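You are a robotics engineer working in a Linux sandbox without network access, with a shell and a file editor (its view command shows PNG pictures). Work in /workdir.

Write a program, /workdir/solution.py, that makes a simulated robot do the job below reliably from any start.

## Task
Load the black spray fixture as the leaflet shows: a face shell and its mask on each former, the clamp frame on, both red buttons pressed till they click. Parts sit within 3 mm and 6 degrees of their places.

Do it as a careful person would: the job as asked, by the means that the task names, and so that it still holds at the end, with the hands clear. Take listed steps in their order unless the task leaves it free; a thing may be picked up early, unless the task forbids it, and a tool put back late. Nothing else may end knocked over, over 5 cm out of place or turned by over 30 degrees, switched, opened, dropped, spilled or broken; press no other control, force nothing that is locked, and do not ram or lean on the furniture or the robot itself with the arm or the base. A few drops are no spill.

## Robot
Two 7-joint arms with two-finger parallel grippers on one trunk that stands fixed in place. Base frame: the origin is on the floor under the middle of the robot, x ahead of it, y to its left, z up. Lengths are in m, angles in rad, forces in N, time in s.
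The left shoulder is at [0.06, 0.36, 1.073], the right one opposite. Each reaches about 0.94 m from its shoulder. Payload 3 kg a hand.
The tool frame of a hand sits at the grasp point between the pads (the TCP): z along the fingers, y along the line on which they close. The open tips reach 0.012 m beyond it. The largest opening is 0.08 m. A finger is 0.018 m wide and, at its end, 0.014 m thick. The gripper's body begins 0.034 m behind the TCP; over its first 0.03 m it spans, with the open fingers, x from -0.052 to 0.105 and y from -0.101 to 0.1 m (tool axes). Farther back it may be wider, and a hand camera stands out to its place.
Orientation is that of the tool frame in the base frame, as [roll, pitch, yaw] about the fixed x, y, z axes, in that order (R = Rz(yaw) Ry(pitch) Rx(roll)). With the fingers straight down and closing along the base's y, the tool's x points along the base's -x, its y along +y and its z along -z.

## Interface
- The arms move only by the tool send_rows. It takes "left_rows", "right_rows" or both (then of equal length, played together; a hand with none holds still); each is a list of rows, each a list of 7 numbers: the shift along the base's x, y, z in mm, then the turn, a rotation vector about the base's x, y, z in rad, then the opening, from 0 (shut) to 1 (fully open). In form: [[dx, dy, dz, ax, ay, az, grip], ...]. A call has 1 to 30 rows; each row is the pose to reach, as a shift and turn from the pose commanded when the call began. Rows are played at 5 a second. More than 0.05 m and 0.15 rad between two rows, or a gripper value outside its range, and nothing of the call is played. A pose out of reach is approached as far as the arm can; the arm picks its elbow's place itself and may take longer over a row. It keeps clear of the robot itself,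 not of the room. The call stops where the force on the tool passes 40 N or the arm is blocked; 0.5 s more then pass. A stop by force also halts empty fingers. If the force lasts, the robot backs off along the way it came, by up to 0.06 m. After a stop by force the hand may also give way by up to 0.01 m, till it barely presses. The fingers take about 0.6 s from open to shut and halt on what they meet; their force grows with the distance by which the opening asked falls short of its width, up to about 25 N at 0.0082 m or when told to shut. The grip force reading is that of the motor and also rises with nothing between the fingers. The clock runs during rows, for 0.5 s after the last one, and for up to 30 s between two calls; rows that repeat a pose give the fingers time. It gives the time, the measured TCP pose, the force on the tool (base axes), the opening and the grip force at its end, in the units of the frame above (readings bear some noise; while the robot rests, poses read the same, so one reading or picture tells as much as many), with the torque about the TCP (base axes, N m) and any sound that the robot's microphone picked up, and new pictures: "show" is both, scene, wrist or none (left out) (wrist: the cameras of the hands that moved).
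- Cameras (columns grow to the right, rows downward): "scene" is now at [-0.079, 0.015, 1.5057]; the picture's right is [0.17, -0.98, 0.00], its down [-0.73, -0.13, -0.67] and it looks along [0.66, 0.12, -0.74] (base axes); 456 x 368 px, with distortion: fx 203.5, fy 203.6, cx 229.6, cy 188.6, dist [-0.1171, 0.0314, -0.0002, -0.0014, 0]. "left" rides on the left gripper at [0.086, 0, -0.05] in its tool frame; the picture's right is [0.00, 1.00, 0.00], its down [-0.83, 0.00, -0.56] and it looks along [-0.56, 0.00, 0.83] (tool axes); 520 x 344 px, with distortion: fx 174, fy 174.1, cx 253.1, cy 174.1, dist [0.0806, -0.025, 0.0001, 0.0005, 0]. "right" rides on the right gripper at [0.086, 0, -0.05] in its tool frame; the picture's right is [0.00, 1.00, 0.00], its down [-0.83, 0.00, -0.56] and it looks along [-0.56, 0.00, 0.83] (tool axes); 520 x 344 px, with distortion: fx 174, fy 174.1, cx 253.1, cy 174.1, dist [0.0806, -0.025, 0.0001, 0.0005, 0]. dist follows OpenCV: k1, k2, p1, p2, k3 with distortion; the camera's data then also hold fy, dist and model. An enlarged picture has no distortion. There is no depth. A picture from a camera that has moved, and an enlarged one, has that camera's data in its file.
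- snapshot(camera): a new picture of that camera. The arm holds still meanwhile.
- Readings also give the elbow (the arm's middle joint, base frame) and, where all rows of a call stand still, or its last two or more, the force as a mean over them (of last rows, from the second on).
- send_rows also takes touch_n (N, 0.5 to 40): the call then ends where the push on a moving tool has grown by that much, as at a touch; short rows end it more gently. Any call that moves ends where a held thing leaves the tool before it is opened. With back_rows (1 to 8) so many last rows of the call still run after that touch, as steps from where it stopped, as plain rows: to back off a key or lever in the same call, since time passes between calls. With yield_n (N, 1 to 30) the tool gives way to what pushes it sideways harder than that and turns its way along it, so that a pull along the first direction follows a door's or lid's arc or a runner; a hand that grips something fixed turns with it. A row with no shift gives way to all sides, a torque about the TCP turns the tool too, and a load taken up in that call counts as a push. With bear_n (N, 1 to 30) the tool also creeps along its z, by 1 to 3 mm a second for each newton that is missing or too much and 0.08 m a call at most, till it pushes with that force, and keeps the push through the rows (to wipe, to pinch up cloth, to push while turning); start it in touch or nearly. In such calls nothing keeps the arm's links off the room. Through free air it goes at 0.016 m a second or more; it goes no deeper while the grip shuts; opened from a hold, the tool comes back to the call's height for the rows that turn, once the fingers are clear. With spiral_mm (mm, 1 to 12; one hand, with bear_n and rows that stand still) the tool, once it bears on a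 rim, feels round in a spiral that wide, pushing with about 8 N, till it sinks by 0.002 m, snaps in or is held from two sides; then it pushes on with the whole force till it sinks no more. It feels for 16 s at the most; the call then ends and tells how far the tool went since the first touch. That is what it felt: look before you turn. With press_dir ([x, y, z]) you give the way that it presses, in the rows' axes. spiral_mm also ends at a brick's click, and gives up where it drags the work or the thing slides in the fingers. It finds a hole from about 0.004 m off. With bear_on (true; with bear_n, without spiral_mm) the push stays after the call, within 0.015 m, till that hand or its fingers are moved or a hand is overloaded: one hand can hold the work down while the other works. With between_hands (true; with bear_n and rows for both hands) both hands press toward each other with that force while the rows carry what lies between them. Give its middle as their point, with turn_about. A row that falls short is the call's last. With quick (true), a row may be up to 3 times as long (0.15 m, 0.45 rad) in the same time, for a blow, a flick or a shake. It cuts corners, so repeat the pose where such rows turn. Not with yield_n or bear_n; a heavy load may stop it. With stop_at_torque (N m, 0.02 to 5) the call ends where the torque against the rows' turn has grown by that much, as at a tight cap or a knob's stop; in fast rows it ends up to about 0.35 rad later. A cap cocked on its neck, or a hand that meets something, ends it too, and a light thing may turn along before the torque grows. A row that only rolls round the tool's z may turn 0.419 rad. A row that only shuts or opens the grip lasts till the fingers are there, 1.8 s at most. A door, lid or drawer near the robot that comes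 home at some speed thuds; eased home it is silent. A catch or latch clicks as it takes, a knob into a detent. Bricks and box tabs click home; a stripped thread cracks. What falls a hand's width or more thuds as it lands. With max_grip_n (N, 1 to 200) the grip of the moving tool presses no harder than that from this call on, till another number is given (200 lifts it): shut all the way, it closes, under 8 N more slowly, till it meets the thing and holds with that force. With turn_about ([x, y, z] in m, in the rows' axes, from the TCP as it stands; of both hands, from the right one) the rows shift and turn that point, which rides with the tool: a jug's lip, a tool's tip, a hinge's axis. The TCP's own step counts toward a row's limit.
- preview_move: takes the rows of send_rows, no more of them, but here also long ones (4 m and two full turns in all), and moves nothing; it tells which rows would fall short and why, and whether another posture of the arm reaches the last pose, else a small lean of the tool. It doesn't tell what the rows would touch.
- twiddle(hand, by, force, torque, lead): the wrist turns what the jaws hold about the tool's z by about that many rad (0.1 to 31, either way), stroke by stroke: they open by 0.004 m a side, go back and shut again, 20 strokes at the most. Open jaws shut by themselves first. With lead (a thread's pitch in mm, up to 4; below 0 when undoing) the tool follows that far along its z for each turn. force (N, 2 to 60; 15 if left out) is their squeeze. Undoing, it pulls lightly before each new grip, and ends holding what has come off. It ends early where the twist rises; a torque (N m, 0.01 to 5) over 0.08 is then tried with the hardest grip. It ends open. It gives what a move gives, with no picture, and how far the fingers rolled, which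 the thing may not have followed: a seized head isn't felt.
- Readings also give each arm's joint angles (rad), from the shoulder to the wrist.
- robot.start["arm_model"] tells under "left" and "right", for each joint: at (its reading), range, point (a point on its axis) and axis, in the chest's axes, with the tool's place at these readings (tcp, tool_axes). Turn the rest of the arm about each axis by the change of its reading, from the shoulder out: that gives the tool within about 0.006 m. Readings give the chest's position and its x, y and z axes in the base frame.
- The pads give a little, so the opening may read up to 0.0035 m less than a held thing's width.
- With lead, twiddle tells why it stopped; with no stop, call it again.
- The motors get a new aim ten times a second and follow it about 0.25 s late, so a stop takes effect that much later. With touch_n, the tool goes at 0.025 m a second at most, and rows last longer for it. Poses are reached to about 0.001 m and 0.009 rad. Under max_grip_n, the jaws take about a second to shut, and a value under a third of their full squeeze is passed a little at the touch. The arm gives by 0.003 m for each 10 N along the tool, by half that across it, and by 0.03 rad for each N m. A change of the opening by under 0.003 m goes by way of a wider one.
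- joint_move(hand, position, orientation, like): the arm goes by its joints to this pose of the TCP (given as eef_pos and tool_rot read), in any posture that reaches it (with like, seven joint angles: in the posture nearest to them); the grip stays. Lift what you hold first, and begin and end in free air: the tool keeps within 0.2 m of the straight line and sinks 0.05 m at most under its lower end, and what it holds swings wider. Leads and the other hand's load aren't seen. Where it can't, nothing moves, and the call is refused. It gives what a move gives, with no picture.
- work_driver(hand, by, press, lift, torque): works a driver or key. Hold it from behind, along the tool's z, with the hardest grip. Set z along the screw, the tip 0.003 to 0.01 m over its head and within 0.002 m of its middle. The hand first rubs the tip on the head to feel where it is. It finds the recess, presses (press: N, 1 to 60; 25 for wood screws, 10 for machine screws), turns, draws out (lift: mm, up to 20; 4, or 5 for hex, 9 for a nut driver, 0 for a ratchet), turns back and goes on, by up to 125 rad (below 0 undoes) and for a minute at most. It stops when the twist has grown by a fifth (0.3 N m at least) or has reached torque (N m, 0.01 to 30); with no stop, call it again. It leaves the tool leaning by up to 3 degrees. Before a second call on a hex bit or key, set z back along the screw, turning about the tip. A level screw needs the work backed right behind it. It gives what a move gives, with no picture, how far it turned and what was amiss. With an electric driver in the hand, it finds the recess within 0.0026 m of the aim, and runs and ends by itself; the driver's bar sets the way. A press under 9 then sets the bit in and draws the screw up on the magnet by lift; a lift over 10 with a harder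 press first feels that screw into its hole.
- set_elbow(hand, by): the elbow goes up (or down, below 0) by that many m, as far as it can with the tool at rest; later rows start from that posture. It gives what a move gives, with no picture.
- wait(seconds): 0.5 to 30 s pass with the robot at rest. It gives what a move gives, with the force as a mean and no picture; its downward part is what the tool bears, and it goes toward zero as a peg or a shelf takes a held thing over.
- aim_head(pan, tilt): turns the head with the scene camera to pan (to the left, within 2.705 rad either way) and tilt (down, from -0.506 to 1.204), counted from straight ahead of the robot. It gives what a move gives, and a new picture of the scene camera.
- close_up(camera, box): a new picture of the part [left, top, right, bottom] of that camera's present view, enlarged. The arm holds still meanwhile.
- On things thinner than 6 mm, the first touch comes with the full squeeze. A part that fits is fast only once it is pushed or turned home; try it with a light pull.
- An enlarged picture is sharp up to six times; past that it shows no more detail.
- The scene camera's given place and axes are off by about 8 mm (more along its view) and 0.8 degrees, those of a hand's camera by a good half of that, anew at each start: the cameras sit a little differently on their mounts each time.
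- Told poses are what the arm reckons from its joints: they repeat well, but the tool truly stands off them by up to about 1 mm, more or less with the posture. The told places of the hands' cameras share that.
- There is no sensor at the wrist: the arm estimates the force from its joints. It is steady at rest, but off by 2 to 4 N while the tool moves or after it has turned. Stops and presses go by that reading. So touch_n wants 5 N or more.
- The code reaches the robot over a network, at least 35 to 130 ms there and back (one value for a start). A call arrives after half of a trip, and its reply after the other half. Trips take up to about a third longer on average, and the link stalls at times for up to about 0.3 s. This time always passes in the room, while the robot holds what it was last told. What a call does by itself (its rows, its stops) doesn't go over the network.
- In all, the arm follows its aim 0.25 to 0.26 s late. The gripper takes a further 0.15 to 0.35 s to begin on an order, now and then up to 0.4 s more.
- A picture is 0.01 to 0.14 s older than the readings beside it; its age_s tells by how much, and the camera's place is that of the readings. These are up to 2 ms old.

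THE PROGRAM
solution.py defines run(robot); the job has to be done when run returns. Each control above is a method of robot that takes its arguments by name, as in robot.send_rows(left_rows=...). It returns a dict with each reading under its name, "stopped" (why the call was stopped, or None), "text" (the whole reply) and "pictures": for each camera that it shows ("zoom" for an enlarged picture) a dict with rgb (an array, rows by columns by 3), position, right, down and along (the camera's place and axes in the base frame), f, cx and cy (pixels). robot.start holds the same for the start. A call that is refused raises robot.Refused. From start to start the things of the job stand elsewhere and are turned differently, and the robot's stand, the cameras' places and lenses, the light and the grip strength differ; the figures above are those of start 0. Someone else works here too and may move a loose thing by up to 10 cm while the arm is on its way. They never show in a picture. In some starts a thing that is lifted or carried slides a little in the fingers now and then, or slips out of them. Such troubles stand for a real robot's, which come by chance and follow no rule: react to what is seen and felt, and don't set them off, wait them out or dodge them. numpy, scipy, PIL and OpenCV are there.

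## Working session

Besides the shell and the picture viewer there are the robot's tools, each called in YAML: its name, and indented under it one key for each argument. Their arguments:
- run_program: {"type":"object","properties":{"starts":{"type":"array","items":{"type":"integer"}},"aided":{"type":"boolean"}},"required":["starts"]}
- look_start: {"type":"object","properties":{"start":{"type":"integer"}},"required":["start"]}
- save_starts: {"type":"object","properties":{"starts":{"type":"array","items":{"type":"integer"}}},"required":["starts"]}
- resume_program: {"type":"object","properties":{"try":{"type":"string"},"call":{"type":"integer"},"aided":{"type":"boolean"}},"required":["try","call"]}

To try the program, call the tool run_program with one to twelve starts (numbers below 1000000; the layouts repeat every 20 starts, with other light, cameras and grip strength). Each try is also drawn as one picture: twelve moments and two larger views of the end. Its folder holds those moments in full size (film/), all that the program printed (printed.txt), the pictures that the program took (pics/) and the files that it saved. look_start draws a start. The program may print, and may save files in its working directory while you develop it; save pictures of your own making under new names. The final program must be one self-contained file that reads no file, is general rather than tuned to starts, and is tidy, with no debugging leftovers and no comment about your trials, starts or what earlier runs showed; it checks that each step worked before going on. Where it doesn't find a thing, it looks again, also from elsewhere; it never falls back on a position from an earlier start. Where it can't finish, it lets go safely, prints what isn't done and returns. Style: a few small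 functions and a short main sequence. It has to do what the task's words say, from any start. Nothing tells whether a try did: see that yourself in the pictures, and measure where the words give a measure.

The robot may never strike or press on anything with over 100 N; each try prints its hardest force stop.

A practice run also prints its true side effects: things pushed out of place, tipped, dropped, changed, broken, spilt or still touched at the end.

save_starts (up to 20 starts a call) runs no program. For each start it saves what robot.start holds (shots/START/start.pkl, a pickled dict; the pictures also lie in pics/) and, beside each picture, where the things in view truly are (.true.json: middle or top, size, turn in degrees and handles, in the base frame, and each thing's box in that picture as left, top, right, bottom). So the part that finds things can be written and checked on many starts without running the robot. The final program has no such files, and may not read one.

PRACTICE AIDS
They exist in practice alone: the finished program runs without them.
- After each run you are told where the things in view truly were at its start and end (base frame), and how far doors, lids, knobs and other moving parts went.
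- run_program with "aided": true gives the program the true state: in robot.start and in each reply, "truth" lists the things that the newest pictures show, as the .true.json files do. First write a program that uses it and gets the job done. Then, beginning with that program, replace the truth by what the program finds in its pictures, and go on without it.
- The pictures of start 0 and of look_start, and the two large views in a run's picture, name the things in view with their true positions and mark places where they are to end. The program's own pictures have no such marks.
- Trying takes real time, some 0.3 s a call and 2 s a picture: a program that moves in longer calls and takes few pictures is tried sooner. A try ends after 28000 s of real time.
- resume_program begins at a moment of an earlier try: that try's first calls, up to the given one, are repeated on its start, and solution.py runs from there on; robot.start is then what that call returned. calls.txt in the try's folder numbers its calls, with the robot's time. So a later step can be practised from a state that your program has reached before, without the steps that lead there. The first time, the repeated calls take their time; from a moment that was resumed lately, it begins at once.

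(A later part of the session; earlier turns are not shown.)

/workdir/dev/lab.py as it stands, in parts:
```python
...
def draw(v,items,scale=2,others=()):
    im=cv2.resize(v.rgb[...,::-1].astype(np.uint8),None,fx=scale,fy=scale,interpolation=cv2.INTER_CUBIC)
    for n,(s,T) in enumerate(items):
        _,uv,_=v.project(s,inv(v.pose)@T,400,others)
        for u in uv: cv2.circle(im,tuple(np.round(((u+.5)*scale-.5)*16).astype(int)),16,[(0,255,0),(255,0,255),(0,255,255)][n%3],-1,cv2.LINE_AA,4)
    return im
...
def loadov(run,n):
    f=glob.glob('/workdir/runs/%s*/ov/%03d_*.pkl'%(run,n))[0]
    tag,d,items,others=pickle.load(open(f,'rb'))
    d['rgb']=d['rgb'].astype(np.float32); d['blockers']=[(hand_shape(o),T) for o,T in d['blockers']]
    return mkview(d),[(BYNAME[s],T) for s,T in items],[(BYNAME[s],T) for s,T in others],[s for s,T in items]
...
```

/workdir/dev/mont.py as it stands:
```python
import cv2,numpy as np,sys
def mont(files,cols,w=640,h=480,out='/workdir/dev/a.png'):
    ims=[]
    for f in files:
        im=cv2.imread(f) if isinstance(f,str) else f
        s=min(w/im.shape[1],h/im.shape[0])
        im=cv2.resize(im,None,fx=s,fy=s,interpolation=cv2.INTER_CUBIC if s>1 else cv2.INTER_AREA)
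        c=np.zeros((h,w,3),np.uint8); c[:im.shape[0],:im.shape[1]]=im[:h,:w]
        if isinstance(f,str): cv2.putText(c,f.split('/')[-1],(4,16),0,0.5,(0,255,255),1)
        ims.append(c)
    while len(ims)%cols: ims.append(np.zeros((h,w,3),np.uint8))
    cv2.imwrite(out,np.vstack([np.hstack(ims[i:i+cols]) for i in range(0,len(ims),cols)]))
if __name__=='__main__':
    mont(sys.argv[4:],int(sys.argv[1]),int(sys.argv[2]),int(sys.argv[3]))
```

```bash
cd /workdir/dev; cat src/f_handle.py src/g_job.py; cat t_dbg.py quiet.py build.sh
```

```text
# ---------------------------------------------------------------- handling

GAP = 8 * MM     # how much wider than a part the open jaws stand


@dataclass(eq=False)
class Hold:
    """A way to take a part to a goal; grasp is the hand's pose in the part's frame."""
    arm: Arm
    part: Part
    grasp: np.ndarray
    width: float
    goal: np.ndarray


def awkwardness(arm, hand, room):
    """The cost of a hand pose that leaves this much room around the hand."""
    if room < 0.5 * MM or not arm.reaches(hand):
        return np.inf
    return (3 * max(0, 1 - room / (4 * MM)) + 2 * max(0, 0.25 - arm.roll_margin(hand))
            + 10 * max(0, arm.stretch(hand) - 0.62) + 0.15 * abs(yaw_of(hand)))


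def choose(bench, parts, goals):
    """The best way to take one of these parts to one of these goals, or None."""
    rooms, options = {}, []

    def room(hand, opening, part):
        key = (part, opening, (hand.round(4) + 0).tobytes())
        if key not in rooms:
            rooms[key] = clearance(hand, opening, bench.things(but=part) + bench.furniture)
        return rooms[key]

    for part, arm, goal in product(parts, bench.arms, goals):
        for grasp, width, flaw in part.kind.grasps:
            start, end = part.pose @ grasp, goal @ grasp
            if arm.reaches(start) and arm.reaches(end):
                cost = (flaw + awkwardness(arm, start, room(start, width + GAP, part))
                        + awkwardness(arm, end, room(end, width + GAP, part) + 2 * MM)
                        + 0.3 * (norm((start - arm.at)[:2]) > 0.3))
                options.append((cost, Hold(arm, part, grasp, width, goal)))
    cost, hold = min(options, key=lambda option: option[0], default=(np.inf, None))
    return hold if cost < np.inf else None


def approach(bench, parts, goals):
    """Bring a hand just over one of the parts, looking at it on the way; None if no grasp will do."""
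    low = False
    for _ in range(7):
        hold = choose(bench, parts, goals)
        if hold is None:
            return None
        arm, part, hand = hold.arm, hold.part, hold.part.pose @ hold.grasp
        over = apart(arm.at, hand) < 15 * MM and norm((arm.at - hand)[:3, :3]) < 0.3
        if over and low:
            return hold
        park(bench, *(a for a in bench.arms if a is not arm))
        arm.opening, low = min(hold.width + GAP, FULL_OPENING), over
        if low:
            arm.go(backed(hand, 24 * MM), step=0.02)
        else:
            travel(bench, arm, backed(hand, 75 * MM))
        views = views_of(bench, arm, part.kind, around(part.kind, part.pose, 20 * MM))
        seen = spot(views, part.kind, part.pose, 16 * MM, bench.things(but=part))
        if seen is None:
            raise Trouble(f"a {part.kind.name} is not where it was")
        if apart(seen, part.pose) < 7 * MM:     # an error of the overview, which its neighbours share
            for other in bench.parts:
                if other is not part and not other.seated and apart(other.pose, seen) < 0.16:
                    other.pose = pose((*(seen - part.pose)[:2, 3], 0)) @ other.pose
        part.pose = seen
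    raise Trouble("the hand did not get over a part")


def grip(bench, hold):
    """Lower the hand round the part and shut it."""
    arm, hand = hold.arm, hold.part.pose @ hold.grasp
    arm.go(backed(hand, 20 * MM), step=8 * MM)
    if not arm.move(hand, step=2.5 * MM, touch_n=6):
        if (inv(hand) @ arm.at)[2, 3] > 8 * MM:
            raise Trouble(f"a finger met something beside the {hold.part.kind.name}")
        arm.go(backed(arm.at, MM))
    arm.jaws(0)
    if abs(arm.width - hold.width) > 5 * MM:
        raise Trouble(f"the grip missed the {hold.part.kind.name}")
    hold.grasp, bench.hold = backed(hold.grasp, (inv(hand) @ arm.at)[2, 3]), hold


def carry(bench, hold, goal):
    """Take the held part to a pose, no higher on the way than the things under it demand."""
    arm, cell, origin = hold.arm, 4 * MM, bench.fixture[:2, 3] - 1.0
    heights = np.full((500, 500), bench.on_bench(0, 0, 19 * MM)[2, 3])     # over mat and paint masks too

    def cells(points):
        return tuple(((points[:, :2] - origin) / cell).astype(int).T)

    for shape, T in bench.things(but=hold.part):
        np.maximum.at(heights, cells(apply(T, shape.points)), apply(T, shape.points)[:, 2])
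    heights = maximum_filter(heights, 7)
    outline = hold.part.kind.shape.points
    load = np.vstack([apply(inv(hold.grasp), np.vstack([outline, outline * (0.5, 0.5, 1)])), hand_points(arm.width)])
    hands = [arm.at, *arm.path(arm.at, route(bench, arm, goal @ hold.grasp), 15 * MM)]
    lows = [T[2, 3] + (heights[cells(apply(T, load))] - apply(T, load)[:, 2]).max() + 5 * MM for T in hands]
    arm.go(*(raised(T, z - T[2, 3]) for T, z in zip(hands, maximum_filter(lows, 3))), goal @ hold.grasp, step=16 * MM)


def measure(bench, hold):
    """See how the held part lies to the fixture and correct the grasp to suit; gives the largest change."""
    arm, part, kind = hold.arm, hold.part, hold.part.kind
    guess = arm.at @ inv(hold.grasp)
    views = views_of(bench, arm, kind, np.vstack([around(kind, guess, 8 * MM), patch(hold.goal, 0.05, 0.045)]))
    for view in views:
        others = bench.seated() + [(kind.shape, guess)]
        seen, found = locate(FIXTURE, [view], bench.fixture, (1.5 * MM, MM, 0.003, 0.004), others=others)
        if found < 0.4:
            raise Trouble("the fixture is not in view")
        view.pose = bench.fixture @ inv(seen) @ view.pose
    play = (3 * MM, 1.5 * MM, 2 * MM, 0.006, 0.05, 0.02)      # what the pads leave free, in the hand's frame
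    x, _ = fit(kind.shape, views, lambda x: [inv(v.pose) @ arm.at @ nudge(x) @ inv(hold.grasp) for v in views], play)
    hold.grasp = hold.grasp @ inv(nudge(x))
    part.pose = arm.at @ inv(hold.grasp)
    if match(views[0], kind.shape, part.pose) < 0.5:
        raise Trouble(f"the {kind.name} is not in the hand as it was gripped")
    return kind.shape.moved(guess, part.pose)


def lower(hold):
    """Push the lined-up part down to its seat; tells whether it got there."""
    arm, stroke = hold.arm, hold.part.kind.stroke
    home = hold.goal @ hold.grasp
    if arm.move(raised(home, stroke - 5 * MM), step=1.2 * MM, touch_n=8):
        arm.move(raised(home, -1.5 * MM), step=2.5 * MM, touch_n=12)
    return (arm.at - home)[2, 3] < 2 * MM


def release(bench, hold):
    hold.part.pose, bench.hold = hold.arm.at @ inv(hold.grasp), None
    hold.arm.jaws(hold.width + GAP)
    hold.arm.go(backed(hold.arm.at, 35 * MM), step=8 * MM)


def seat(bench, hold):
    """Carry the held part over its place, line it up and put it on."""
    arm, kind = hold.arm, hold.part.kind
    hover = raised(hold.goal, kind.stroke + 7 * MM)
    carry(bench, hold, hover)
    for _ in range(6):
        if measure(bench, hold) < 2.5 * MM:
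            arm.settle(raised(hover, -4.5 * MM) @ hold.grasp, kind.shape.radius)
            if lower(hold):
                return release(bench, hold)
        arm.go(raised(arm.at, (hover @ hold.grasp - arm.at)[2, 3]), hover @ hold.grasp, step=4 * MM)
    raise Trouble(f"the {kind.name} did not go on")


def set_down(bench, hold):
    """Put the held part down at its goal on the bench."""
    carry(bench, hold, raised(hold.goal, 16 * MM))
    hold.arm.move(raised(hold.goal, -6 * MM) @ hold.grasp, step=2 * MM, touch_n=6)
    release(bench, hold)


def press(bench, arm, button):
    """Push a button down with the shut fingertips, harder and harder, till it clicks."""
    top = pose(apply(button.pose, (0, 0, 34 * MM)), yaw_of(arm.at))
    arm.jaws(0)
    arm.settle(raised(top, 4 * MM), 0)
    clicks = arm.clicks
    arm.move(raised(top, -4 * MM), step=1.5 * MM)
    while arm.clicks == clicks and arm.force[2] < 33 and (top - arm.at)[2, 3] < 5 * MM:
        if not arm.move(raised(arm.at, -2 * MM), step=MM):
            break
    arm.go(raised(top, 40 * MM), step=0.01)
    if arm.clicks == clicks:
        raise Trouble("a button did not click")


# ---------------------------------------------------------------- the job

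def relay(bench, parts):
    """Put a part down in the open, from where it can be taken to its place."""
    place = free_spot(bench, parts[0].kind)
    hold = approach(bench, parts, [place]) or approach(bench, parts, [place @ pose(yaw=a) for a in np.arange(-2, 2.1, 0.5)])
    if hold is None:
        raise Trouble(f"no hand can take the {parts[0].kind.name}")
    grip(bench, hold)
    set_down(bench, hold)
    return [hold.part]


def load(bench, kind, y):
    """Put a part of this kind on its place, and see that it sits."""
    parts = [p for p in bench.loose(kind) if FIXTURE.gap(apply(inv(bench.fixture) @ p.pose, kind.shape.corners)) < 2 * MM]
    parts = parts or bench.loose(kind)
    if not parts:
        raise Trouble(f"no {kind.name} was found")
    hold = approach(bench, parts, bench.places(kind, y)) or approach(bench, relay(bench, parts), bench.places(kind, y))
    if hold is None:
        raise Trouble(f"no hand can take the {kind.name} to its place")
    grip(bench, hold)
    seat(bench, hold)
    arm, part = hold.arm, hold.part
    seen = spot(views_of(bench, arm, kind, around(kind, hold.goal, 10 * MM)), kind, hold.goal, 4 * MM, bench.things(but=part))
    if seen is None or not bench.sits(Part(kind, seen), y):
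        raise Trouble(f"the {kind.name} does not sit right")
    if kind is BUTTON:
        press(bench, arm, part)
    part.pose, part.seated = hold.goal, True


def let_go(bench):
    """Put down what is held, and take the hands away."""
    hold = bench.hold
    if hold and hold.arm.width < 3 * MM:
        bench.parts.remove(hold.part)
    elif hold:
        hold.goal = bench.on_bench(-0.13, -0.08, 3 * MM)
        set_down(bench, hold)
    bench.hold = None
    for arm in bench.arms:
        if arm.at[2, 3] < CRUISE:
            arm.jaws(max(arm.opening, arm.width + GAP))
    park(bench, *bench.arms)


def run(robot):
    bench, steps = Bench(robot), list(STEPS)
    park(bench, *bench.arms)
    find_fixture(bench)
    calibrate(bench)
    find_furniture(bench)
    for _ in range(6):
        try:
            survey(bench, bench.overlook)
            while steps:
                load(bench, *steps[0])
                steps.pop(0)
            break
        except Trouble as trouble:
            print("Trouble:", trouble)
            let_go(bench)
    park(bench, *bench.arms)
    print("Not done:", [kind.name for kind, _ in steps]) if steps else print("Done.")


# ---- development hooks
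import time, pickle, os
np.set_printoptions(precision=2,suppress=True,linewidth=170)
T0=time.time(); os.makedirs('ov',exist_ok=True); NOV=[0]
SHAPES={id(k.shape):k.name for k in KINDS}; SHAPES.update({id(FIXTURE):'fixture',id(TRAYS[0].shape):'tray0',id(TRAYS[1].shape):'tray1',id(BOOTH):'booth',id(LEAFLET):'leaflet'})
def say(*a): print('%4.0f'%(time.time()-T0),*a,flush=True)
def six(D): return '[%s|%s]'%(' '.join('%.1f'%v for v in D[:3,3]/MM),' '.join('%.1f'%v for v in np.degrees(Rotation.from_matrix(D[:3,:3]).as_rotvec())))
def where(T): return '(%.4f %.4f %.4f y%.0f t%.1f)'%(*T[:3,3],np.degrees(yaw_of(T)),np.degrees(norm(tilt_of(T))))
def keep(tag,v,items,others=()):
    NOV[0]+=1
    d=dict(v.__dict__); d['rgb']=v.rgb.astype(np.uint8); d['blockers']=[(next((o for o in range(0,82) if hand_shape(o) is s),None),T) for s,T in v.blockers]
    pickle.dump((tag,d,[(SHAPES[id(s)],T) for s,T in items],[(SHAPES[id(s)],T) for s,T in others]),open('ov/%03d_%s.pkl'%(NOV[0],tag),'wb'))
    return NOV[0]
_spot=spot
def spot(views,kind,guess,span,others=()):
    T=_spot(views,kind,guess,span,others)
    n=[keep('spot',view,[(kind.shape,guess if T is None else T)],others) for view in views]
    say(n,'spot',kind.name,'NONE '+where(guess) if T is None else where(T)+' d'+six(inv(guess)@T)+' m%.2f'%min(match(v,kind.shape,T,others) for v in views))
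    return T
_views_of=views_of; LASTV=[None]
def views_of(*a):
    LASTV[0]=_views_of(*a); return LASTV[0]
_measure=measure
def measure(bench,hold):
    g=hold.grasp
    try: return _measure(bench,hold)
    finally:
        P=hold.arm.at@inv(hold.grasp); sh=hold.part.kind.shape
        n=[keep('meas',v,[(sh,P),(FIXTURE,bench.fixture)],bench.seated()) for v in LASTV[0]]
        say(n,'  meas shift',six(inv(hold.grasp)@g),'part-goal',six(inv(hold.goal)@P),'m',' '.join('%.2f/%.2f'%(match(v,sh,P),match(v,FIXTURE,bench.fixture,bench.seated()+[(sh,P)])) for v in LASTV[0]))
_move=Arm.move
def move(self,*g,**o):
    ok=_move(self,*g,**o); r=self.reply
    snd=[l for l in r['text'].split('\n') if any(w in l.lower() for w in ('click','thud','sound','heard','crack'))]
    if not ok or snd or VERBOSE[0]: say('   move',self.side,'ok' if ok else 'STOP %s'%str(r['stopped']).replace('the force on the tool changed by as much as was asked; the commanded pose now lies on the row\'s line, as far along as the tool got','touch'),'miss',six(inv(g[-1])@self.at),'F',self.force,'w%.1f'%(self.width/MM),snd or '')
    return ok
Arm.move=move; VERBOSE=[0]
_lower=lower
def lower(hold):
    say('  before lower',six(inv(hold.goal)@hold.arm.at@inv(hold.grasp)))
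    r=_lower(hold); say('  lower',r,six(inv(hold.goal)@hold.arm.at@inv(hold.grasp)),'F',hold.arm.force); return r
_grip=grip
def grip(bench,hold):
    say('grip',hold.part.kind.name,hold.arm.side,'grasp',six(hold.grasp),'at',where(hold.part.pose))
    r=_grip(bench,hold); say('  width %.1f'%(hold.arm.width/MM),'clock',hold.arm.reply['clock']); return r
_press=press
def press(*a):
    VERBOSE[0]=1
    try: return _press(*a)
    finally: VERBOSE[0]=0
_load=load; NL=[0]
def load(b,kind,y):
    NL[0]+=1; save_state(b,NL[0]); say('LOAD',NL[0],kind.name,y,'clock',max(a.reply['clock'] for a in b.arms)); return _load(b,kind,y)
_let_go=let_go
def let_go(b):
    save_state(b,'t%d'%NL[0]); say('LETGO clock',max(a.reply['clock'] for a in b.arms),[where(a.at) for a in b.arms]); return _let_go(b)
SH={v:k for k,v in SHAPES.items()}
def save_state(b,name):
    d=dict(F=b.fixture,furn=[T for s,T in b.furniture],corr=[a.correction for a in b.arms],hc=b.head_correction,head={k:v for k,v in b.head.__dict__.items()},parts=[(KINDS.index(p.kind),p.pose,p.seated) for p in b.parts],
           mount=[a.mount for a in b.arms],wide=[a.wide.__dict__ for a in b.arms],sh=[(a.shoulder,a.roll_range) for a in b.arms],clock=max(a.reply['clock'] for a in b.arms))
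    pickle.dump(d,open('state_%s.pkl'%name,'wb'))
def load_state(robot,path):
    d=pickle.load(open(path,'rb')); b=Bench.__new__(Bench); b.robot=robot; b.arms=[]; b.hold=None
    def mk(x): v=View.__new__(View); v.__dict__.update(x); return v
    r=robot.wait(seconds=0.5)
    for i,side in enumerate(('left','right')):
        a=Arm.__new__(Arm); a.robot,a.side=robot,side; a.shoulder,a.roll_range=d['sh'][i]; a.clicks=0; a.read(r); a.opening=a.width; a.wide=mk(d['wide'][i]); a.mount=d['mount'][i]; a.correction=d['corr'][i]; b.arms.append(a)
    b.head=mk(d['head']); b.head_correction=d['hc']; b.fixture=d['F']; b.furniture=list(zip((BOOTH,LEAFLET),d['furn'])); b.parts=[Part(KINDS[k],T,s) for k,T,s in d['parts']]
    return b


import builtins
_log=open('log.txt','w')
def say(*a): builtins.print('%4.0f'%(time.time()-T0),*a,flush=True,file=_log)
def print(*a): say(*a); builtins.print(*[str(x)[:130] for x in a])
#!/bin/bash
# build.sh [tail]: core (+ a development tail) -> solution.py
cd /workdir/dev; cat src/[a-z]_*.py > core.py
if [ -n "$1" ]; then cat core.py "$1" > ../solution.py; else cp core.py ../solution.py; fi
python3 -m py_compile ../solution.py
```

```bash
cd /workdir/runs; ls | tail -20; for s in 4 9; do echo == $s; tail -42 015_start$s/log.txt | cut -c1-260; done
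```

```text
007_start104
007_start105
007_start106
007_start107
007_start108
007_start109
008_start4
009_start1
010_start1
011_start1
012_start1
013_start17
013_start4
014_start4
015_start0
015_start2
015_start4
015_start6
015_start8
015_start9
== 4
 683   lower True [-0.1 -0.3 -0.1|-0.5 0.1 -0.0] F [-0.7 -1.9  2. ]
 688 [96] spot red button (0.5895 0.2518 0.7973 y158 t0.1) d[0.4 -0.3 0.3|-0.0 -0.1 0.1] m0.92
 689    move left ok miss [-0.0 -0.0 -0.2|-0.0 -0.0 0.0] F [ 1.5 -0.9 -0.8] w0.0 
 690    move left ok miss [0.8 0.2 0.1|-0.2 0.2 -0.0] F [ 0.7 -2.6 -0.1] w0.0 
 692    move left ok miss [0.5 -0.0 3.6|-0.2 -0.2 0.1] F [1.1 0.5 9.5] w0.0 
 695    move left ok miss [-0.3 0.1 1.1|0.1 0.1 0.0] F [-1.3 -0.1 13. ] w0.0 ['heard: snap']
 697    move left ok miss [-0.1 -0.2 2.0|0.0 -0.0 0.1] F [-4.8  0.2 16.8] w0.0 
 698    move left ok miss [0.0 -0.2 2.0|0.0 -0.1 -0.0] F [-8.   1.3 21.5] w0.0 
 700    move left ok miss [-0.1 -0.1 2.0|0.1 0.1 0.0] F [-8.2  2.1 24.7] w0.0 
 702    move left ok miss [0.0 -0.0 2.0|0.0 0.0 -0.0] F [-10.2   2.1  30.5] w0.0 
 704    move left ok miss [0.0 0.1 2.0|0.0 0.0 -0.0] F [-12.6   2.   35.1] w0.0 
 705    move left STOP None miss [-0.9 0.5 -15.2|-0.1 -0.1 0.1] F [ 1.7 -1.6 -0.8] w0.0 
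 705 Trouble: the left arm was stopped (None)
 705 LETGO clock 521.5 ['(0.5889 0.2519 0.8557 y0 t0.1)', '(0.3296 -0.4798 1.1230 y0 t0.3)']
 718 [97] spot red button (0.6969 -0.2317 0.7493 y51 t0.6) d[0.1 -0.3 -0.3|0.0 0.0 13.7] m0.87
 719 [98] spot red button (0.5893 0.2512 0.7967 y158 t0.2) d[0.5 0.7 -0.2|0.2 -0.2 0.3] m0.85
 720 [99] spot tray (0.5496 -0.1952 0.7512 y-180 t0.3) d[0.1 -0.0 0.2|0.0 -0.0 -0.0] m0.83
 721 [100] spot tray (0.6717 0.4392 0.7505 y180 t0.4) d[0.0 0.0 0.0|-0.0 -0.0 0.0] m0.88
 721 LOAD 15 red button 152 clock 526.8
 727 [101] spot red button (0.5892 0.2519 0.7969 y158 t0.2) d[0.3 -0.6 0.2|-0.0 0.1 -0.1] m0.93
 730 [102] spot red button (0.5894 0.2518 0.7963 y172 t0.2) d[-0.2 -0.0 -0.6|0.0 -0.1 14.4] m0.90
 730 grip red button left grasp [0.0 0.0 17.0|0.0 0.0 180.0] at (0.5894 0.2518 0.7963 y172 t0.2)
 734   width 23.1 clock 538.2
 738    move left ok miss [0.0 -0.4 -0.1|-0.4 0.3 -0.1] F [ 1.  -0.5 -2.3] w23.1 ['heard: pop']
 740 [103]   meas shift [1.0 -0.6 -0.7|-0.0 -0.0 0.0] part-goal [-0.9 1.2 16.7|0.5 -0.2 -0.1] m 0.64/0.66
 742   before lower [-0.7 0.2 12.7|-0.1 0.2 -0.1]
 747   lower True [-0.1 -0.3 -0.3|-0.2 0.2 0.4] F [-0.4 -1.2  1.9]
 749    move left ok miss [-0.2 -0.1 -1.4|-0.0 -0.0 -0.0] F [ 0.9 -1.4 -0.9] w32.1 ['heard: snap']
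 751 [104] spot red button (0.5892 0.2518 0.7976 y-167 t0.1) d[0.6 -0.5 0.6|-0.0 -0.1 13.3] m0.92
 752    move left ok miss [0.0 0.0 0.1|-0.0 -0.0 -0.0] F [-0.5 -0.4 -1.4] w0.0 
 753    move left ok miss [0.1 -0.7 0.6|-0.1 0.2 -0.0] F [-0.1 -1.1 -0.2] w0.0 
 755    move left ok miss [0.3 -0.3 4.4|-0.1 0.1 -0.0] F [-4.4 -2.4  8.6] w0.0 
 757    move left ok miss [0.1 -0.0 1.9|-0.0 0.0 -0.0] F [-6.2 -2.1 13.3] w0.0 
 758    move left ok miss [0.2 -0.0 2.0|-0.0 -0.1 0.1] F [-7.8 -1.5 17.8] w0.0 
 760    move left ok miss [0.1 -0.0 2.0|-0.0 -0.0 0.0] F [-9.5 -1.5 22.6] w0.0 
 761    move left ok miss [0.2 0.6 1.9|-0.0 -0.1 -0.0] F [-7.8 -1.2 26.6] w0.0 
 763    move left ok miss [0.1 -0.0 2.0|0.0 0.0 0.0] F [-8.9 -0.5 31. ] w0.0 
 764    move left ok miss [0.2 -0.0 2.0|0.0 0.0 0.0] F [-10.9  -0.9  34.7] w0.0 
 766    move left STOP None miss [-1.0 -0.0 -16.5|-0.1 0.2 0.1] F [-0.5 -0.1 -0.9] w0.0 
 766 Trouble: the left arm was stopped (None)
 766 LETGO clock 559.7 ['(0.5887 0.2516 0.8542 y0 t0.2)', '(0.3296 -0.4798 1.1230 y0 t0.3)']
 771 Not done: ['red button', 'red button']
== 9
 769   lower True [0.0 0.2 0.2|0.1 0.0 -0.4] F [-1.4 -0.4  1.8]
 774 [91] spot red button (0.5395 0.2517 0.7980 y46 t0.1) d[0.2 0.8 0.7|0.0 0.1 0.9] m0.89
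 775    move left ok miss [0.1 -0.1 -0.0|0.0 0.0 0.0] F [ 0.   0.3 -1.6] w0.0 
 776    move left ok miss [-0.2 -0.2 0.1|0.0 -0.4 0.0] F [-0.1  0.4 -1.4] w0.0 
 778    move left ok miss [1.0 0.4 3.2|0.0 -0.0 -0.0] F [-2.7  1.5  6.2] w0.0 
 779    move left ok miss [-0.6 -0.1 1.2|0.0 0.0 0.0] F [-1.7  1.5  8.2] w0.0 ['heard: snap']
 781    move left ok miss [0.2 0.0 2.0|0.0 0.0 0.0] F [-4.9  1.7 13.5] w0.0 
 783    move left ok miss [0.2 -0.1 2.0|0.0 0.0 0.0] F [-6.1  2.6 17.9] w0.0 
 784    move left ok miss [-0.0 0.0 2.0|-0.0 -0.1 0.0] F [-5.2  2.5 21.6] w0.0 
 786    move left ok miss [0.4 -0.1 1.7|0.0 0.0 0.1] F [-7.5  3.  27. ] w0.0 
 788    move left ok miss [0.1 0.0 2.0|-0.0 -0.0 0.0] F [-9.3  3.3 32.3] w0.0 
 789    move left ok miss [0.2 -0.1 2.0|-0.0 -0.1 0.0] F [-10.9   3.5  37. ] w0.0 
 792    move left STOP None miss [-0.9 0.3 -16.0|-0.1 0.5 0.0] F [-0.2  0.  -1.9] w0.0 
 792 Trouble: the left arm was stopped (None)
 792 LETGO clock 570.8 ['(0.5389 0.2515 0.8555 y-0 t0.5)', '(0.3298 -0.4797 1.1230 y-0 t0.1)']
 804 [92] spot red button (0.5392 0.2507 0.7972 y44 t0.4) d[-0.7 -0.0 -0.3|0.3 -0.0 -0.3] m0.82
 805 [93] spot red button (0.6459 -0.1291 0.7488 y26 t0.5) d[0.2 -0.2 -0.3|-0.0 0.1 -0.1] m0.88
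 806 [94] spot tray (0.5112 -0.1909 0.7501 y3 t0.5) d[0.1 -0.0 -0.1|0.0 -0.0 0.0] m0.85
 808 [95] spot tray (0.6377 0.4355 0.7510 y-6 t0.9) d[-0.0 -0.0 0.1|-0.0 0.0 -0.0] m0.89
 808 LOAD 15 red button 152 clock 575.9
 813 [96] spot red button (0.5390 0.2516 0.7976 y44 t0.2) d[0.5 0.8 0.4|-0.2 -0.0 -0.5] m0.92
 816 [97] spot red button (0.5393 0.2516 0.7971 y45 t0.2) d[0.2 -0.2 -0.5|0.0 0.1 1.0] m0.89
 816 grip red button left grasp [0.0 0.0 17.0|0.0 0.0 -45.0] at (0.5393 0.2516 0.7971 y45 t0.2)
 822   width 23.0 clock 589.2
 825    move left ok miss [-0.1 -0.3 0.1|0.1 0.1 -0.1] F [-1.2 -0.5  0. ] w23.0 ['heard: pop']
 826 [98]   meas shift [1.0 -1.3 -0.8|0.0 0.3 -0.0] part-goal [-0.5 -1.7 16.8|0.4 0.2 -0.1] m 0.62/0.79
 830   before lower [0.4 0.7 13.1|0.1 -0.2 -0.1]
 836   lower True [-0.0 -0.2 0.0|-0.1 0.2 0.2] F [-1.5  1.   5. ]
 843 [99] spot red button (0.5394 0.2514 0.7982 y46 t0.1) d[-0.1 0.6 0.9|0.1 0.1 0.8] m0.90
 845    move left ok miss [-0.1 0.0 -0.2|0.0 0.1 0.0] F [0.1 2.2 0.6] w0.0 
 846    move left ok miss [-0.5 0.7 -0.4|-0.2 -0.1 0.0] F [-0.8  0.7  0.7] w0.0 
 848    move left ok miss [0.4 0.1 3.5|0.4 -0.1 -0.1] F [-1.9  1.1  8.3] w0.0 
 850    move left ok miss [-0.3 -0.3 1.1|-0.1 0.0 -0.0] F [-3.6  0.9 11.4] w0.0 ['heard: snap']
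 852    move left ok miss [-0.1 0.1 2.0|-0.0 0.0 -0.0] F [-4.5  1.8 16.1] w0.0 
 854    move left ok miss [-0.1 0.1 2.0|-0.0 0.0 -0.0] F [-6.6  2.1 21.2] w0.0 
 857    move left ok miss [0.0 0.1 2.0|-0.0 0.0 -0.0] F [-7.7  2.9 25.1] w0.0 
 859    move left ok miss [-0.1 0.0 2.0|0.0 -0.1 0.1] F [-10.6   5.7  30.2] w0.0 
 861    move left ok miss [0.0 0.0 2.0|0.2 0.1 -0.0] F [-12.8   6.1  35.6] w0.0 
 863    move left STOP None miss [-0.0 -0.3 -14.5|-0.2 0.4 -0.1] F [ 0.  -0.8 -0.4] w0.0 
 863 Trouble: the left arm was stopped (None)
 863 LETGO clock 614.0 ['(0.5400 0.2507 0.8568 y0 t0.5)', '(0.3298 -0.4797 1.1230 y-0 t0.1)']
 869 Not done: ['red button', 'red button']
```

```bash
cd /workdir/runs; for s in 0 2; do echo == $s; grep -v "spot tray" 015_start$s/log.txt | grep -n -B14 -A1 -m1 Trouble | cut -c1-200; done
```

```text
== 0
61- 294 grip brass eye mask left grasp [0.0 19.5 19.0|-0.0 -0.0 -90.0] at (0.6878 0.3458 0.7530 y-10 t0.5)
62- 299   width 67.6 clock 237.1
63- 310 [36]   meas shift [0.6 -0.6 -0.1|0.1 0.0 -0.0] part-goal [-0.4 -1.0 32.8|0.2 -0.1 0.0] m 0.74/0.74
64- 311   before lower [-0.3 -0.4 28.2|-0.4 -0.2 0.0]
65- 316   lower True [-0.2 -0.0 -0.2|-0.2 -0.3 0.0] F [-5.9  0.6  5.1]
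66- 322 [37] spot brass eye mask (0.5908 0.1330 0.7652 y-0 t0.4) d[0.4 -0.5 0.1|-0.2 -0.3 -0.1] m0.82
67- 322 LOAD 7 steel mouth mask -34 clock 252.1
68- 326 [38] spot steel mouth mask (0.8200 0.3580 0.7531 y-0 t0.6) d[-0.1 0.9 0.2|0.4 -0.3 -0.1] m0.84
69- 330 [39] spot steel mouth mask (0.8196 0.3582 0.7532 y-0 t0.7) d[-0.5 0.2 0.1|-0.2 -0.1 0.2] m0.80
70- 334 [40] spot steel mouth mask (0.8201 0.3582 0.7532 y-0 t0.7) d[0.6 -0.0 -0.0|-0.1 -0.0 -0.0] m0.82
71- 337 [41] spot steel mouth mask (0.8198 0.3583 0.7530 y-0 t0.8) d[-0.3 0.1 -0.2|0.3 -0.1 0.0] m0.85
72- 341 [42] spot steel mouth mask (0.8200 0.3581 0.7531 y-0 t0.7) d[0.2 -0.1 0.1|-0.2 0.1 0.0] m0.85
73- 345 [43] spot steel mouth mask (0.8200 0.3582 0.7527 y-0 t0.7) d[-0.1 0.1 -0.3|0.1 -0.0 -0.1] m0.86
74- 348 [44] spot steel mouth mask (0.8193 0.3581 0.7530 y-0 t0.8) d[-0.7 -0.0 0.3|-0.1 -0.0 0.2] m0.81
75: 348 Trouble: the hand did not get over a part
76- 348 LETGO clock 269.7 ['(0.8200 0.3393 0.7950 y-90 t0.6)', '(0.3310 -0.4802 1.1233 y0 t0.1)']
== 2
27- 177   before lower [0.6 0.4 12.5|-0.3 -0.0 -0.1]
28- 180   lower True [-0.2 0.2 0.6|0.1 -0.1 -0.2] F [-1.7  0.3  2.5]
29- 184 [20] spot face shell (0.5396 0.1337 0.7634 y-0 t0.3) d[-0.3 0.1 1.2|0.2 -0.2 0.0] m0.95
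30- 184 LOAD 3 face shell -34 clock 141.5
31- 187 [21] spot face shell (0.5462 -0.1479 0.7554 y1 t0.6) d[-0.2 0.4 0.8|0.3 -0.2 0.1] m0.81
32- 189 [22] spot face shell (0.5462 -0.1477 0.7553 y2 t0.3) d[0.0 0.2 -0.2|-0.3 0.2 0.1] m0.83
33- 190 grip face shell right grasp [6.4 -2.0 23.0|0.0 0.0 21.2] at (0.5462 -0.1477 0.7553 y2 t0.3)
34- 194   width 42.3 clock 151.7
35- 201 [23]   meas shift [-0.1 -0.5 -0.8|-0.1 -0.0 -0.6] part-goal [0.5 -0.9 16.1|-0.2 0.1 -0.6] m 0.69/0.76
36- 203   before lower [-0.6 -0.2 12.2|-0.2 0.2 -0.1]
37- 206   lower True [0.3 0.0 0.0|-0.1 -0.3 -0.0] F [-1.9 -2.2  3.5]
38- 210 [24] spot face shell (0.5395 0.0655 0.7633 y0 t0.3) d[-0.3 -0.1 1.1|0.1 -0.3 0.3] m0.95
39- 210 LOAD 4 face shell -102 clock 164.9
40- 213 [25] spot face shell (0.4469 -0.1523 0.7510 y126 t1.0) d[4.0 -0.7 -2.8|0.2 1.3 -2.1] m0.82
41: 221 Trouble: no hand can take the face shell
42- 221 LETGO clock 175.6 ['(0.3297 0.4801 1.1231 y0 t0.3)', '(0.3304 -0.4792 1.1225 y-0 t0.1)']
```

```bash
cd /workdir/runs; for s in 4 6 8; do echo == $s; grep -v "spot tray" 015_start$s/log.txt | grep -n -B5 -m3 Trouble | cut -c1-200; done
```

```text
== 4
28- 179   lower True [0.0 -0.1 1.1|0.2 -0.1 0.0] F [-3.5 -1.4  5. ]
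29- 183 [21] spot face shell (0.5895 0.1337 0.7634 y-0 t0.4) d[-0.3 0.3 0.9|0.2 -0.4 -0.2] m0.96
30- 183 LOAD 3 face shell -34 clock 138.3
31- 191 [22] spot face shell (0.5090 -0.2297 0.7552 y-15 t0.8) d[0.2 0.2 0.6|-0.5 0.0 0.7] m0.86
32- 194 [23] spot face shell NONE (0.5090 -0.2297 0.7552 y-15 t0.8)
33: 194 Trouble: a face shell is not where it was
--
128- 517    move left ok miss [-0.1 0.1 2.0|-0.0 -0.0 -0.0] F [-8.6  1.4 20.1] w0.0 
129- 519    move left ok miss [0.0 0.0 2.0|-0.0 -0.1 0.0] F [-10.    1.8  26.1] w0.0 
130- 521    move left ok miss [-0.2 0.1 2.0|-0.0 0.0 -0.0] F [-11.7   2.4  29.6] w0.0 
131- 522    move left ok miss [0.0 -0.1 2.0|-0.0 0.0 -0.0] F [-13.1   3.   33.9] w0.0 
132- 524    move left STOP None miss [0.2 -0.1 -15.8|0.1 0.0 0.1] F [ 1.2  0.4 -0.2] w0.0 
133: 524 Trouble: the left arm was stopped (None)
--
153- 576    move left ok miss [0.1 -0.0 2.0|0.0 0.1 0.0] F [-7.4  1.2 23.2] w0.0 
154- 578    move left ok miss [-0.1 -0.1 2.0|-0.0 -0.1 -0.0] F [-9.2  0.8 27.4] w0.0 
155- 580    move left ok miss [-0.1 -0.1 2.0|0.0 -0.0 -0.0] F [-11.    1.   31.4] w0.0 
156- 582    move left ok miss [-0.1 -0.1 2.0|0.0 -0.0 -0.0] F [-12.9   0.3  37. ] w0.0 
157- 583    move left STOP None miss [-0.5 1.1 -16.2|0.0 0.2 0.1] F [-0.4  0.9  0.7] w0.0 
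158: 583 Trouble: the left arm was stopped (None)
== 6
20- 146   lower True [0.2 0.2 0.6|0.2 -0.1 -0.1] F [-1.  -0.1  4.9]
21- 149 [17] spot face shell (0.5898 0.2021 0.7629 y-0 t0.3) d[0.2 -0.2 1.0|-0.2 -0.2 -0.3] m0.94
22- 149 LOAD 2 face shell 34 clock 111.2
23- 158 [18] spot face shell (0.5097 -0.2231 0.7546 y-11 t0.5) d[0.4 -0.7 0.6|-0.1 -0.3 1.5] m0.83
24- 161 [19] spot face shell NONE (0.5097 -0.2231 0.7546 y-11 t0.5)
25: 161 Trouble: a face shell is not where it was
--
120- 501   lower False [0.2 0.4 7.4|-0.7 -0.3 -0.2] F [0.1 2.2 0.9]
121- 506 [65]   meas shift [-0.4 0.0 -0.1|-0.0 -0.1 0.1] part-goal [-0.6 -0.5 32.8|0.7 0.0 0.3] m 0.80/0.66
122- 508   before lower [-0.1 0.5 28.0|0.1 0.4 -0.2]
123- 514    move left STOP stopped in row 8 (left hand): touch miss [0.0 0.5 8.8|-0.6 -0.4 -0.1] F [-2.2  3.2  1. ] w51.8 
124- 514   lower False [0.2 0.3 7.3|-0.6 -0.4 -0.1] F [-2.2  3.2  1. ]
125: 517 Trouble: the steel mouth mask did not go on
--
138- 569   before lower [0.2 -0.7 27.8|0.1 0.0 0.1]
139- 575   lower True [0.2 0.2 0.1|-0.0 0.1 0.1] F [0.6 1.2 0.5]
140- 580 [75] spot steel mouth mask (0.5902 -0.0024 0.7657 y0 t0.2) d[0.3 -0.8 -0.5|-0.0 0.2 0.3] m0.71
141- 580 LOAD 11 clamp frame 0 clock 449.3
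142- 585 [76, 77] spot clamp frame NONE (0.6958 0.1011 0.7610 y-0 t0.4)
143: 585 Trouble: a clamp frame is not where it was
== 8
11-  99 [11] spot red button (0.7261 -0.2533 0.7506 y21 t0.1) d[-0.2 -2.1 -0.3|0.0 0.1 -0.2] m0.85
12- 106 LOAD 1 face shell 102 clock 57.8
13- 113 [14] spot face shell (0.5306 -0.2233 0.7557 y-19 t0.5) d[-0.1 1.1 1.1|-0.5 -0.7 0.3] m0.91
14- 115 [15] spot face shell (0.5303 -0.2234 0.7554 y-19 t0.4) d[-0.3 -0.2 -0.2|0.1 -0.0 -0.1] m0.86
15- 115 grip face shell left grasp [6.4 2.0 23.0|0.0 0.0 -21.2] at (0.5303 -0.2234 0.7554 y-19 t0.4)
16: 120 Trouble: the grip missed the face shell
--
37- 179 [32] spot face shell (0.5898 0.2020 0.7639 y-0 t0.5) d[0.1 0.2 1.0|-0.3 -0.4 -0.4] m0.97
38- 179 LOAD 3 face shell 34 clock 137.1
39- 183 [33] spot face shell (0.5202 -0.2379 0.7560 y-21 t0.1) d[7.4 -2.0 0.0|0.2 0.8 113.9] m0.79
40- 187 [34] spot face shell (0.5208 -0.2368 0.7558 y-21 t0.2) d[0.2 1.3 -0.2|0.3 -0.0 0.3] m0.91
41- 189 [35] spot face shell NONE (0.5208 -0.2368 0.7558 y-21 t0.2)
42: 189 Trouble: a face shell is not where it was
--
112- 458 [73]   meas shift [0.6 -0.3 0.1|0.1 0.2 -0.1] part-goal [-0.2 -1.0 32.7|-0.2 -0.0 -0.0] m 0.77/0.68
113- 459   before lower [0.0 0.3 27.8|0.4 0.0 0.0]
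114- 464   lower True [0.4 -0.7 -0.1|0.0 -0.1 -0.0] F [1.1 0.4 1.6]
115- 468 [74] spot steel mouth mask (0.5900 0.0670 0.7668 y-0 t0.2) d[0.4 1.1 -0.3|-0.2 0.0 -0.1] m0.74
116- 468 LOAD 10 steel mouth mask -102 clock 367.5
117: 475 Trouble: no hand can take the steel mouth mask
```

```bash
cd /workdir/dev; cat ov.py; cat lab.py | head -80; python3 ov.py 015_start4 22 23; cp a.png a1.png;  python3 ov.py 015_start6 76 77; cp a.png a2.png
```

```text
from lab import *
a=sys.argv[1:]; raw='raw' in a; a=[x for x in a if x!='raw']
ns=list(map(int,a[1:])); c=min(len(ns),2 if len(ns)<=4 else 3)
showov(a[0],ns,c,780 if c<=2 else 520,540 if c<=2 else 374,raw)
import re,pickle,glob,sys,time,json
from core import *
from mont import mont
np.set_printoptions(precision=3,suppress=True,linewidth=170)
NAMES={'white face shell':SHELL,'brass eye mask':EYE_MASK,'steel mouth mask':MOUTH_MASK,'blue clamp frame':FRAME,'red clamp button':BUTTON}
HALF={SHELL:.0085,EYE_MASK:.011,MOUTH_MASK:.011,FRAME:.007,BUTTON:.011}
def truths():
    out={};cur=None
    for l in open('/workdir/dev/truths.txt'):
        if l.startswith('START'): cur=out.setdefault(int(l.split()[1]),[]);continue
        m=re.match(r'\s+(.*?) \[(.*?)\] \[(.*?)\] (\S+) ',l)
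        if m and m[1] in NAMES:
            k=NAMES[m[1]];p=np.array(eval(m[2]));p[2]-=HALF[k]
            cur.append((k,pose(p,np.radians(float(m[4])+90))))
    return out
TR=truths()
def mkview(d):
    v=View.__new__(View);v.__dict__.update(d);return v
def surveys():
    for f in sorted(glob.glob('/workdir/runs/*/survey.pkl')):
        n=int(f.split('start')[1].split('/')[0]);d=pickle.load(open(f,'rb'))
        yield n,d['F'],d['furn'],[(T,mkview(v)) for T,v in d['views']]
def draw(v,items,scale=2,others=()):
    im=cv2.resize(v.rgb[...,::-1].astype(np.uint8),None,fx=scale,fy=scale,interpolation=cv2.INTER_CUBIC)
    for n,(s,T) in enumerate(items):
        _,uv,_=v.project(s,inv(v.pose)@T,400,others)
        for u in uv: cv2.circle(im,tuple(np.round(((u+.5)*scale-.5)*16).astype(int)),16,[(0,255,0),(255,0,255),(0,255,255)][n%3],-1,cv2.LINE_AA,4)
    return im
BYNAME={k.name:k.shape for k in KINDS}; BYNAME.update(tray0=TRAYS[0].shape,tray1=TRAYS[1].shape); BYNAME.update(fixture=FIXTURE,booth=BOOTH,leaflet=LEAFLET)
KIND={k.name:k for k in KINDS}
def loadov(run,n):
    f=glob.glob('/workdir/runs/%s*/ov/%03d_*.pkl'%(run,n))[0]
    tag,d,items,others=pickle.load(open(f,'rb'))
    d['rgb']=d['rgb'].astype(np.float32); d['blockers']=[(hand_shape(o),T) for o,T in d['blockers']]
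    return mkview(d),[(BYNAME[s],T) for s,T in items],[(BYNAME[s],T) for s,T in others],[s for s,T in items]
def showov(run,ns,cols=3,w=520,h=374,raw=False):
    ims=[]
    for n in ns:
        v,items,others,_=loadov(run,n); im=draw(v,[] if raw else items,2,others); cv2.putText(im,str(n),(8,30),0,1,(0,255,255),2); ims.append(im)
    mont(ims,cols,w,h)
```

View /workdir/dev/a1.png

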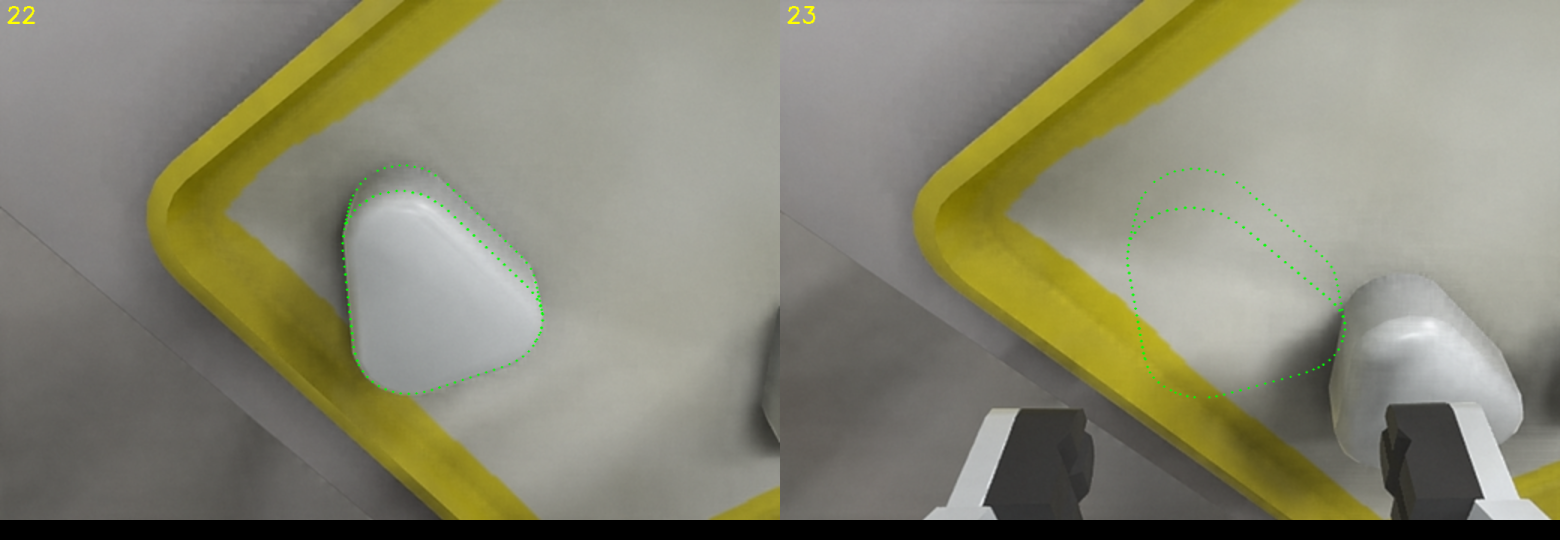

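View /workdir/dev/a2.png

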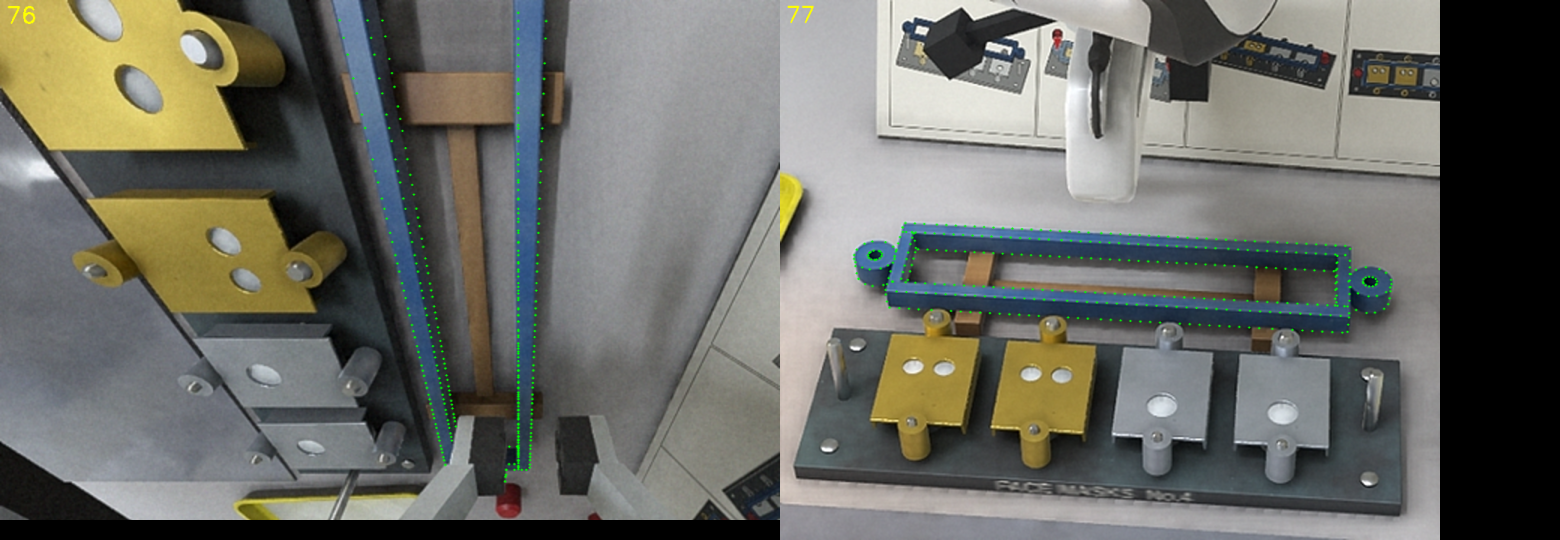

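```bash
cd /workdir/dev; grep -n "spot steel\|spot tray" ../runs/015_start8/log.txt | tail -12 | cut -c1-150;  tail -32 ../runs/015_start2/log.txt | head -14 | cut -c1-150; cat > tmp.py <<E
from lab import *
ims=[]
for r,n in (('015_start2',25),('015_start2',26),('015_start8',75),('015_start0',45)):
    v,items,others,_=loadov(r,n); im=draw(v,items,2,others); cv2.putText(im,r+' '+str(n),(8,30),0,1,(0,255,255),2); ims.append(im)
mont(ims,2,700,480)
E
python3 tmp.py
```

```text
114: 437 [71] spot steel mouth mask (0.8027 0.3904 0.7550 y14 t0.4) d[-1.3 0.9 0.7|0.2 0.1 0.3] m0.85
115: 440 [72] spot steel mouth mask (0.8028 0.3904 0.7549 y14 t0.3) d[0.1 -0.0 -0.1|0.1 0.2 -0.2] m0.88
121: 468 [74] spot steel mouth mask (0.5900 0.0670 0.7668 y-0 t0.2) d[0.4 1.1 -0.3|-0.2 0.0 -0.1] m0.74
125: 482 [75] spot steel mouth mask (0.6397 0.4919 0.7544 y-5 t3.3) d[0.2 -0.5 -0.3|-0.3 -0.1 -0.0] m0.67
129: 486 [79] spot tray (0.5721 -0.1961 0.7507 y176 t0.4) d[-2.0 -0.3 0.2|0.0 -0.1 0.0] m0.81
130: 488 [80] spot tray (0.7354 0.4170 0.7515 y12 t0.3) d[1.6 -1.2 -0.2|0.1 -0.1 -0.1] m0.77
134: 498 [81] spot steel mouth mask (0.6400 0.4921 0.7542 y-5 t3.5) d[0.2 0.2 -0.2|-0.2 -0.1 -0.1] m0.68
138: 502 [85] spot tray (0.5722 -0.1961 0.7506 y176 t0.4) d[-0.1 0.0 -0.1|0.0 -0.0 0.0] m0.81
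139: 503 [86] spot tray (0.7353 0.4170 0.7516 y12 t0.3) d[-0.2 -0.0 0.1|-0.0 0.0 0.0] m0.77
143: 511 [87] spot steel mouth mask (0.6402 0.4922 0.7540 y-6 t3.6) d[0.2 0.1 -0.2|-0.1 -0.0 -0.0] m0.68
147: 515 [91] spot tray (0.5722 -0.1961 0.7506 y176 t0.4) d[-0.0 0.0 -0.1|-0.0 0.0 -0.0] m0.81
148: 516 [92] spot tray (0.7351 0.4169 0.7517 y12 t0.3) d[-0.1 -0.0 0.1|-0.0 0.0 -0.0] m0.77
 265 [54] spot tray (0.5124 -0.1875 0.7492 y-170 t0.7) d[-0.1 0.0 -0.1|0.0 0.0 0.0] m0.83
 266 [55] spot tray (0.6316 0.4284 0.7503 y5 t0.7) d[-0.1 -0.1 0.1|0.0 -0.0 -0.0] m0.77
 266 LOAD 7 face shell -102 clock 175.6
 268 Trouble: no hand can take the face shell
 268 LETGO clock 175.6 ['(0.3297 0.4801 1.1231 y0 t0.3)', '(0.3304 -0.4792 1.1225 y-0 t0.1)']
 273 [56] spot face shell (0.4519 -0.1568 0.7498 y128 t1.2) d[-0.1 -0.0 -0.2|0.0 -0.2 0.0] m0.91
 274 [57] spot brass eye mask (0.5073 0.3491 0.7528 y-69 t2.1) d[-0.0 0.3 -0.2|0.2 -0.0 -0.0] m0.81
 275 [58] spot brass eye mask (0.6879 0.4758 0.7534 y3 t0.3) d[0.1 0.0 -0.1|-0.0 -0.0 -0.0] m0.77
 276 [59] spot steel mouth mask (0.6951 0.3918 0.7535 y7 t1.1) d[-0.1 0.2 -0.2|-0.2 -0.0 0.0] m0.77
 277 [60] spot steel mouth mask (0.5706 0.4656 0.7537 y2 t0.4) d[0.1 0.0 -0.1|-0.1 0.0 0.1] m0.73
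 279 [61] spot clamp frame (0.6800 0.1329 0.7607 y8 t0.4) d[0.1 -0.0 -0.1|0.0 0.0 -0.0] m0.85
 280 [62] spot red button (0.7591 -0.1940 0.7493 y23 t0.5) d[0.2 -0.2 -0.2|0.0 0.1 -0.6] m0.84
 280 [63] spot red button (0.7374 -0.0679 0.7491 y47 t0.4) d[0.2 -0.2 -0.2|0.1 -0.0 1.4] m0.84
 281 [64] spot tray (0.5126 -0.1875 0.7490 y-170 t0.7) d[-0.1 0.1 -0.2|-0.0 0.0 0.0] m0.83
```

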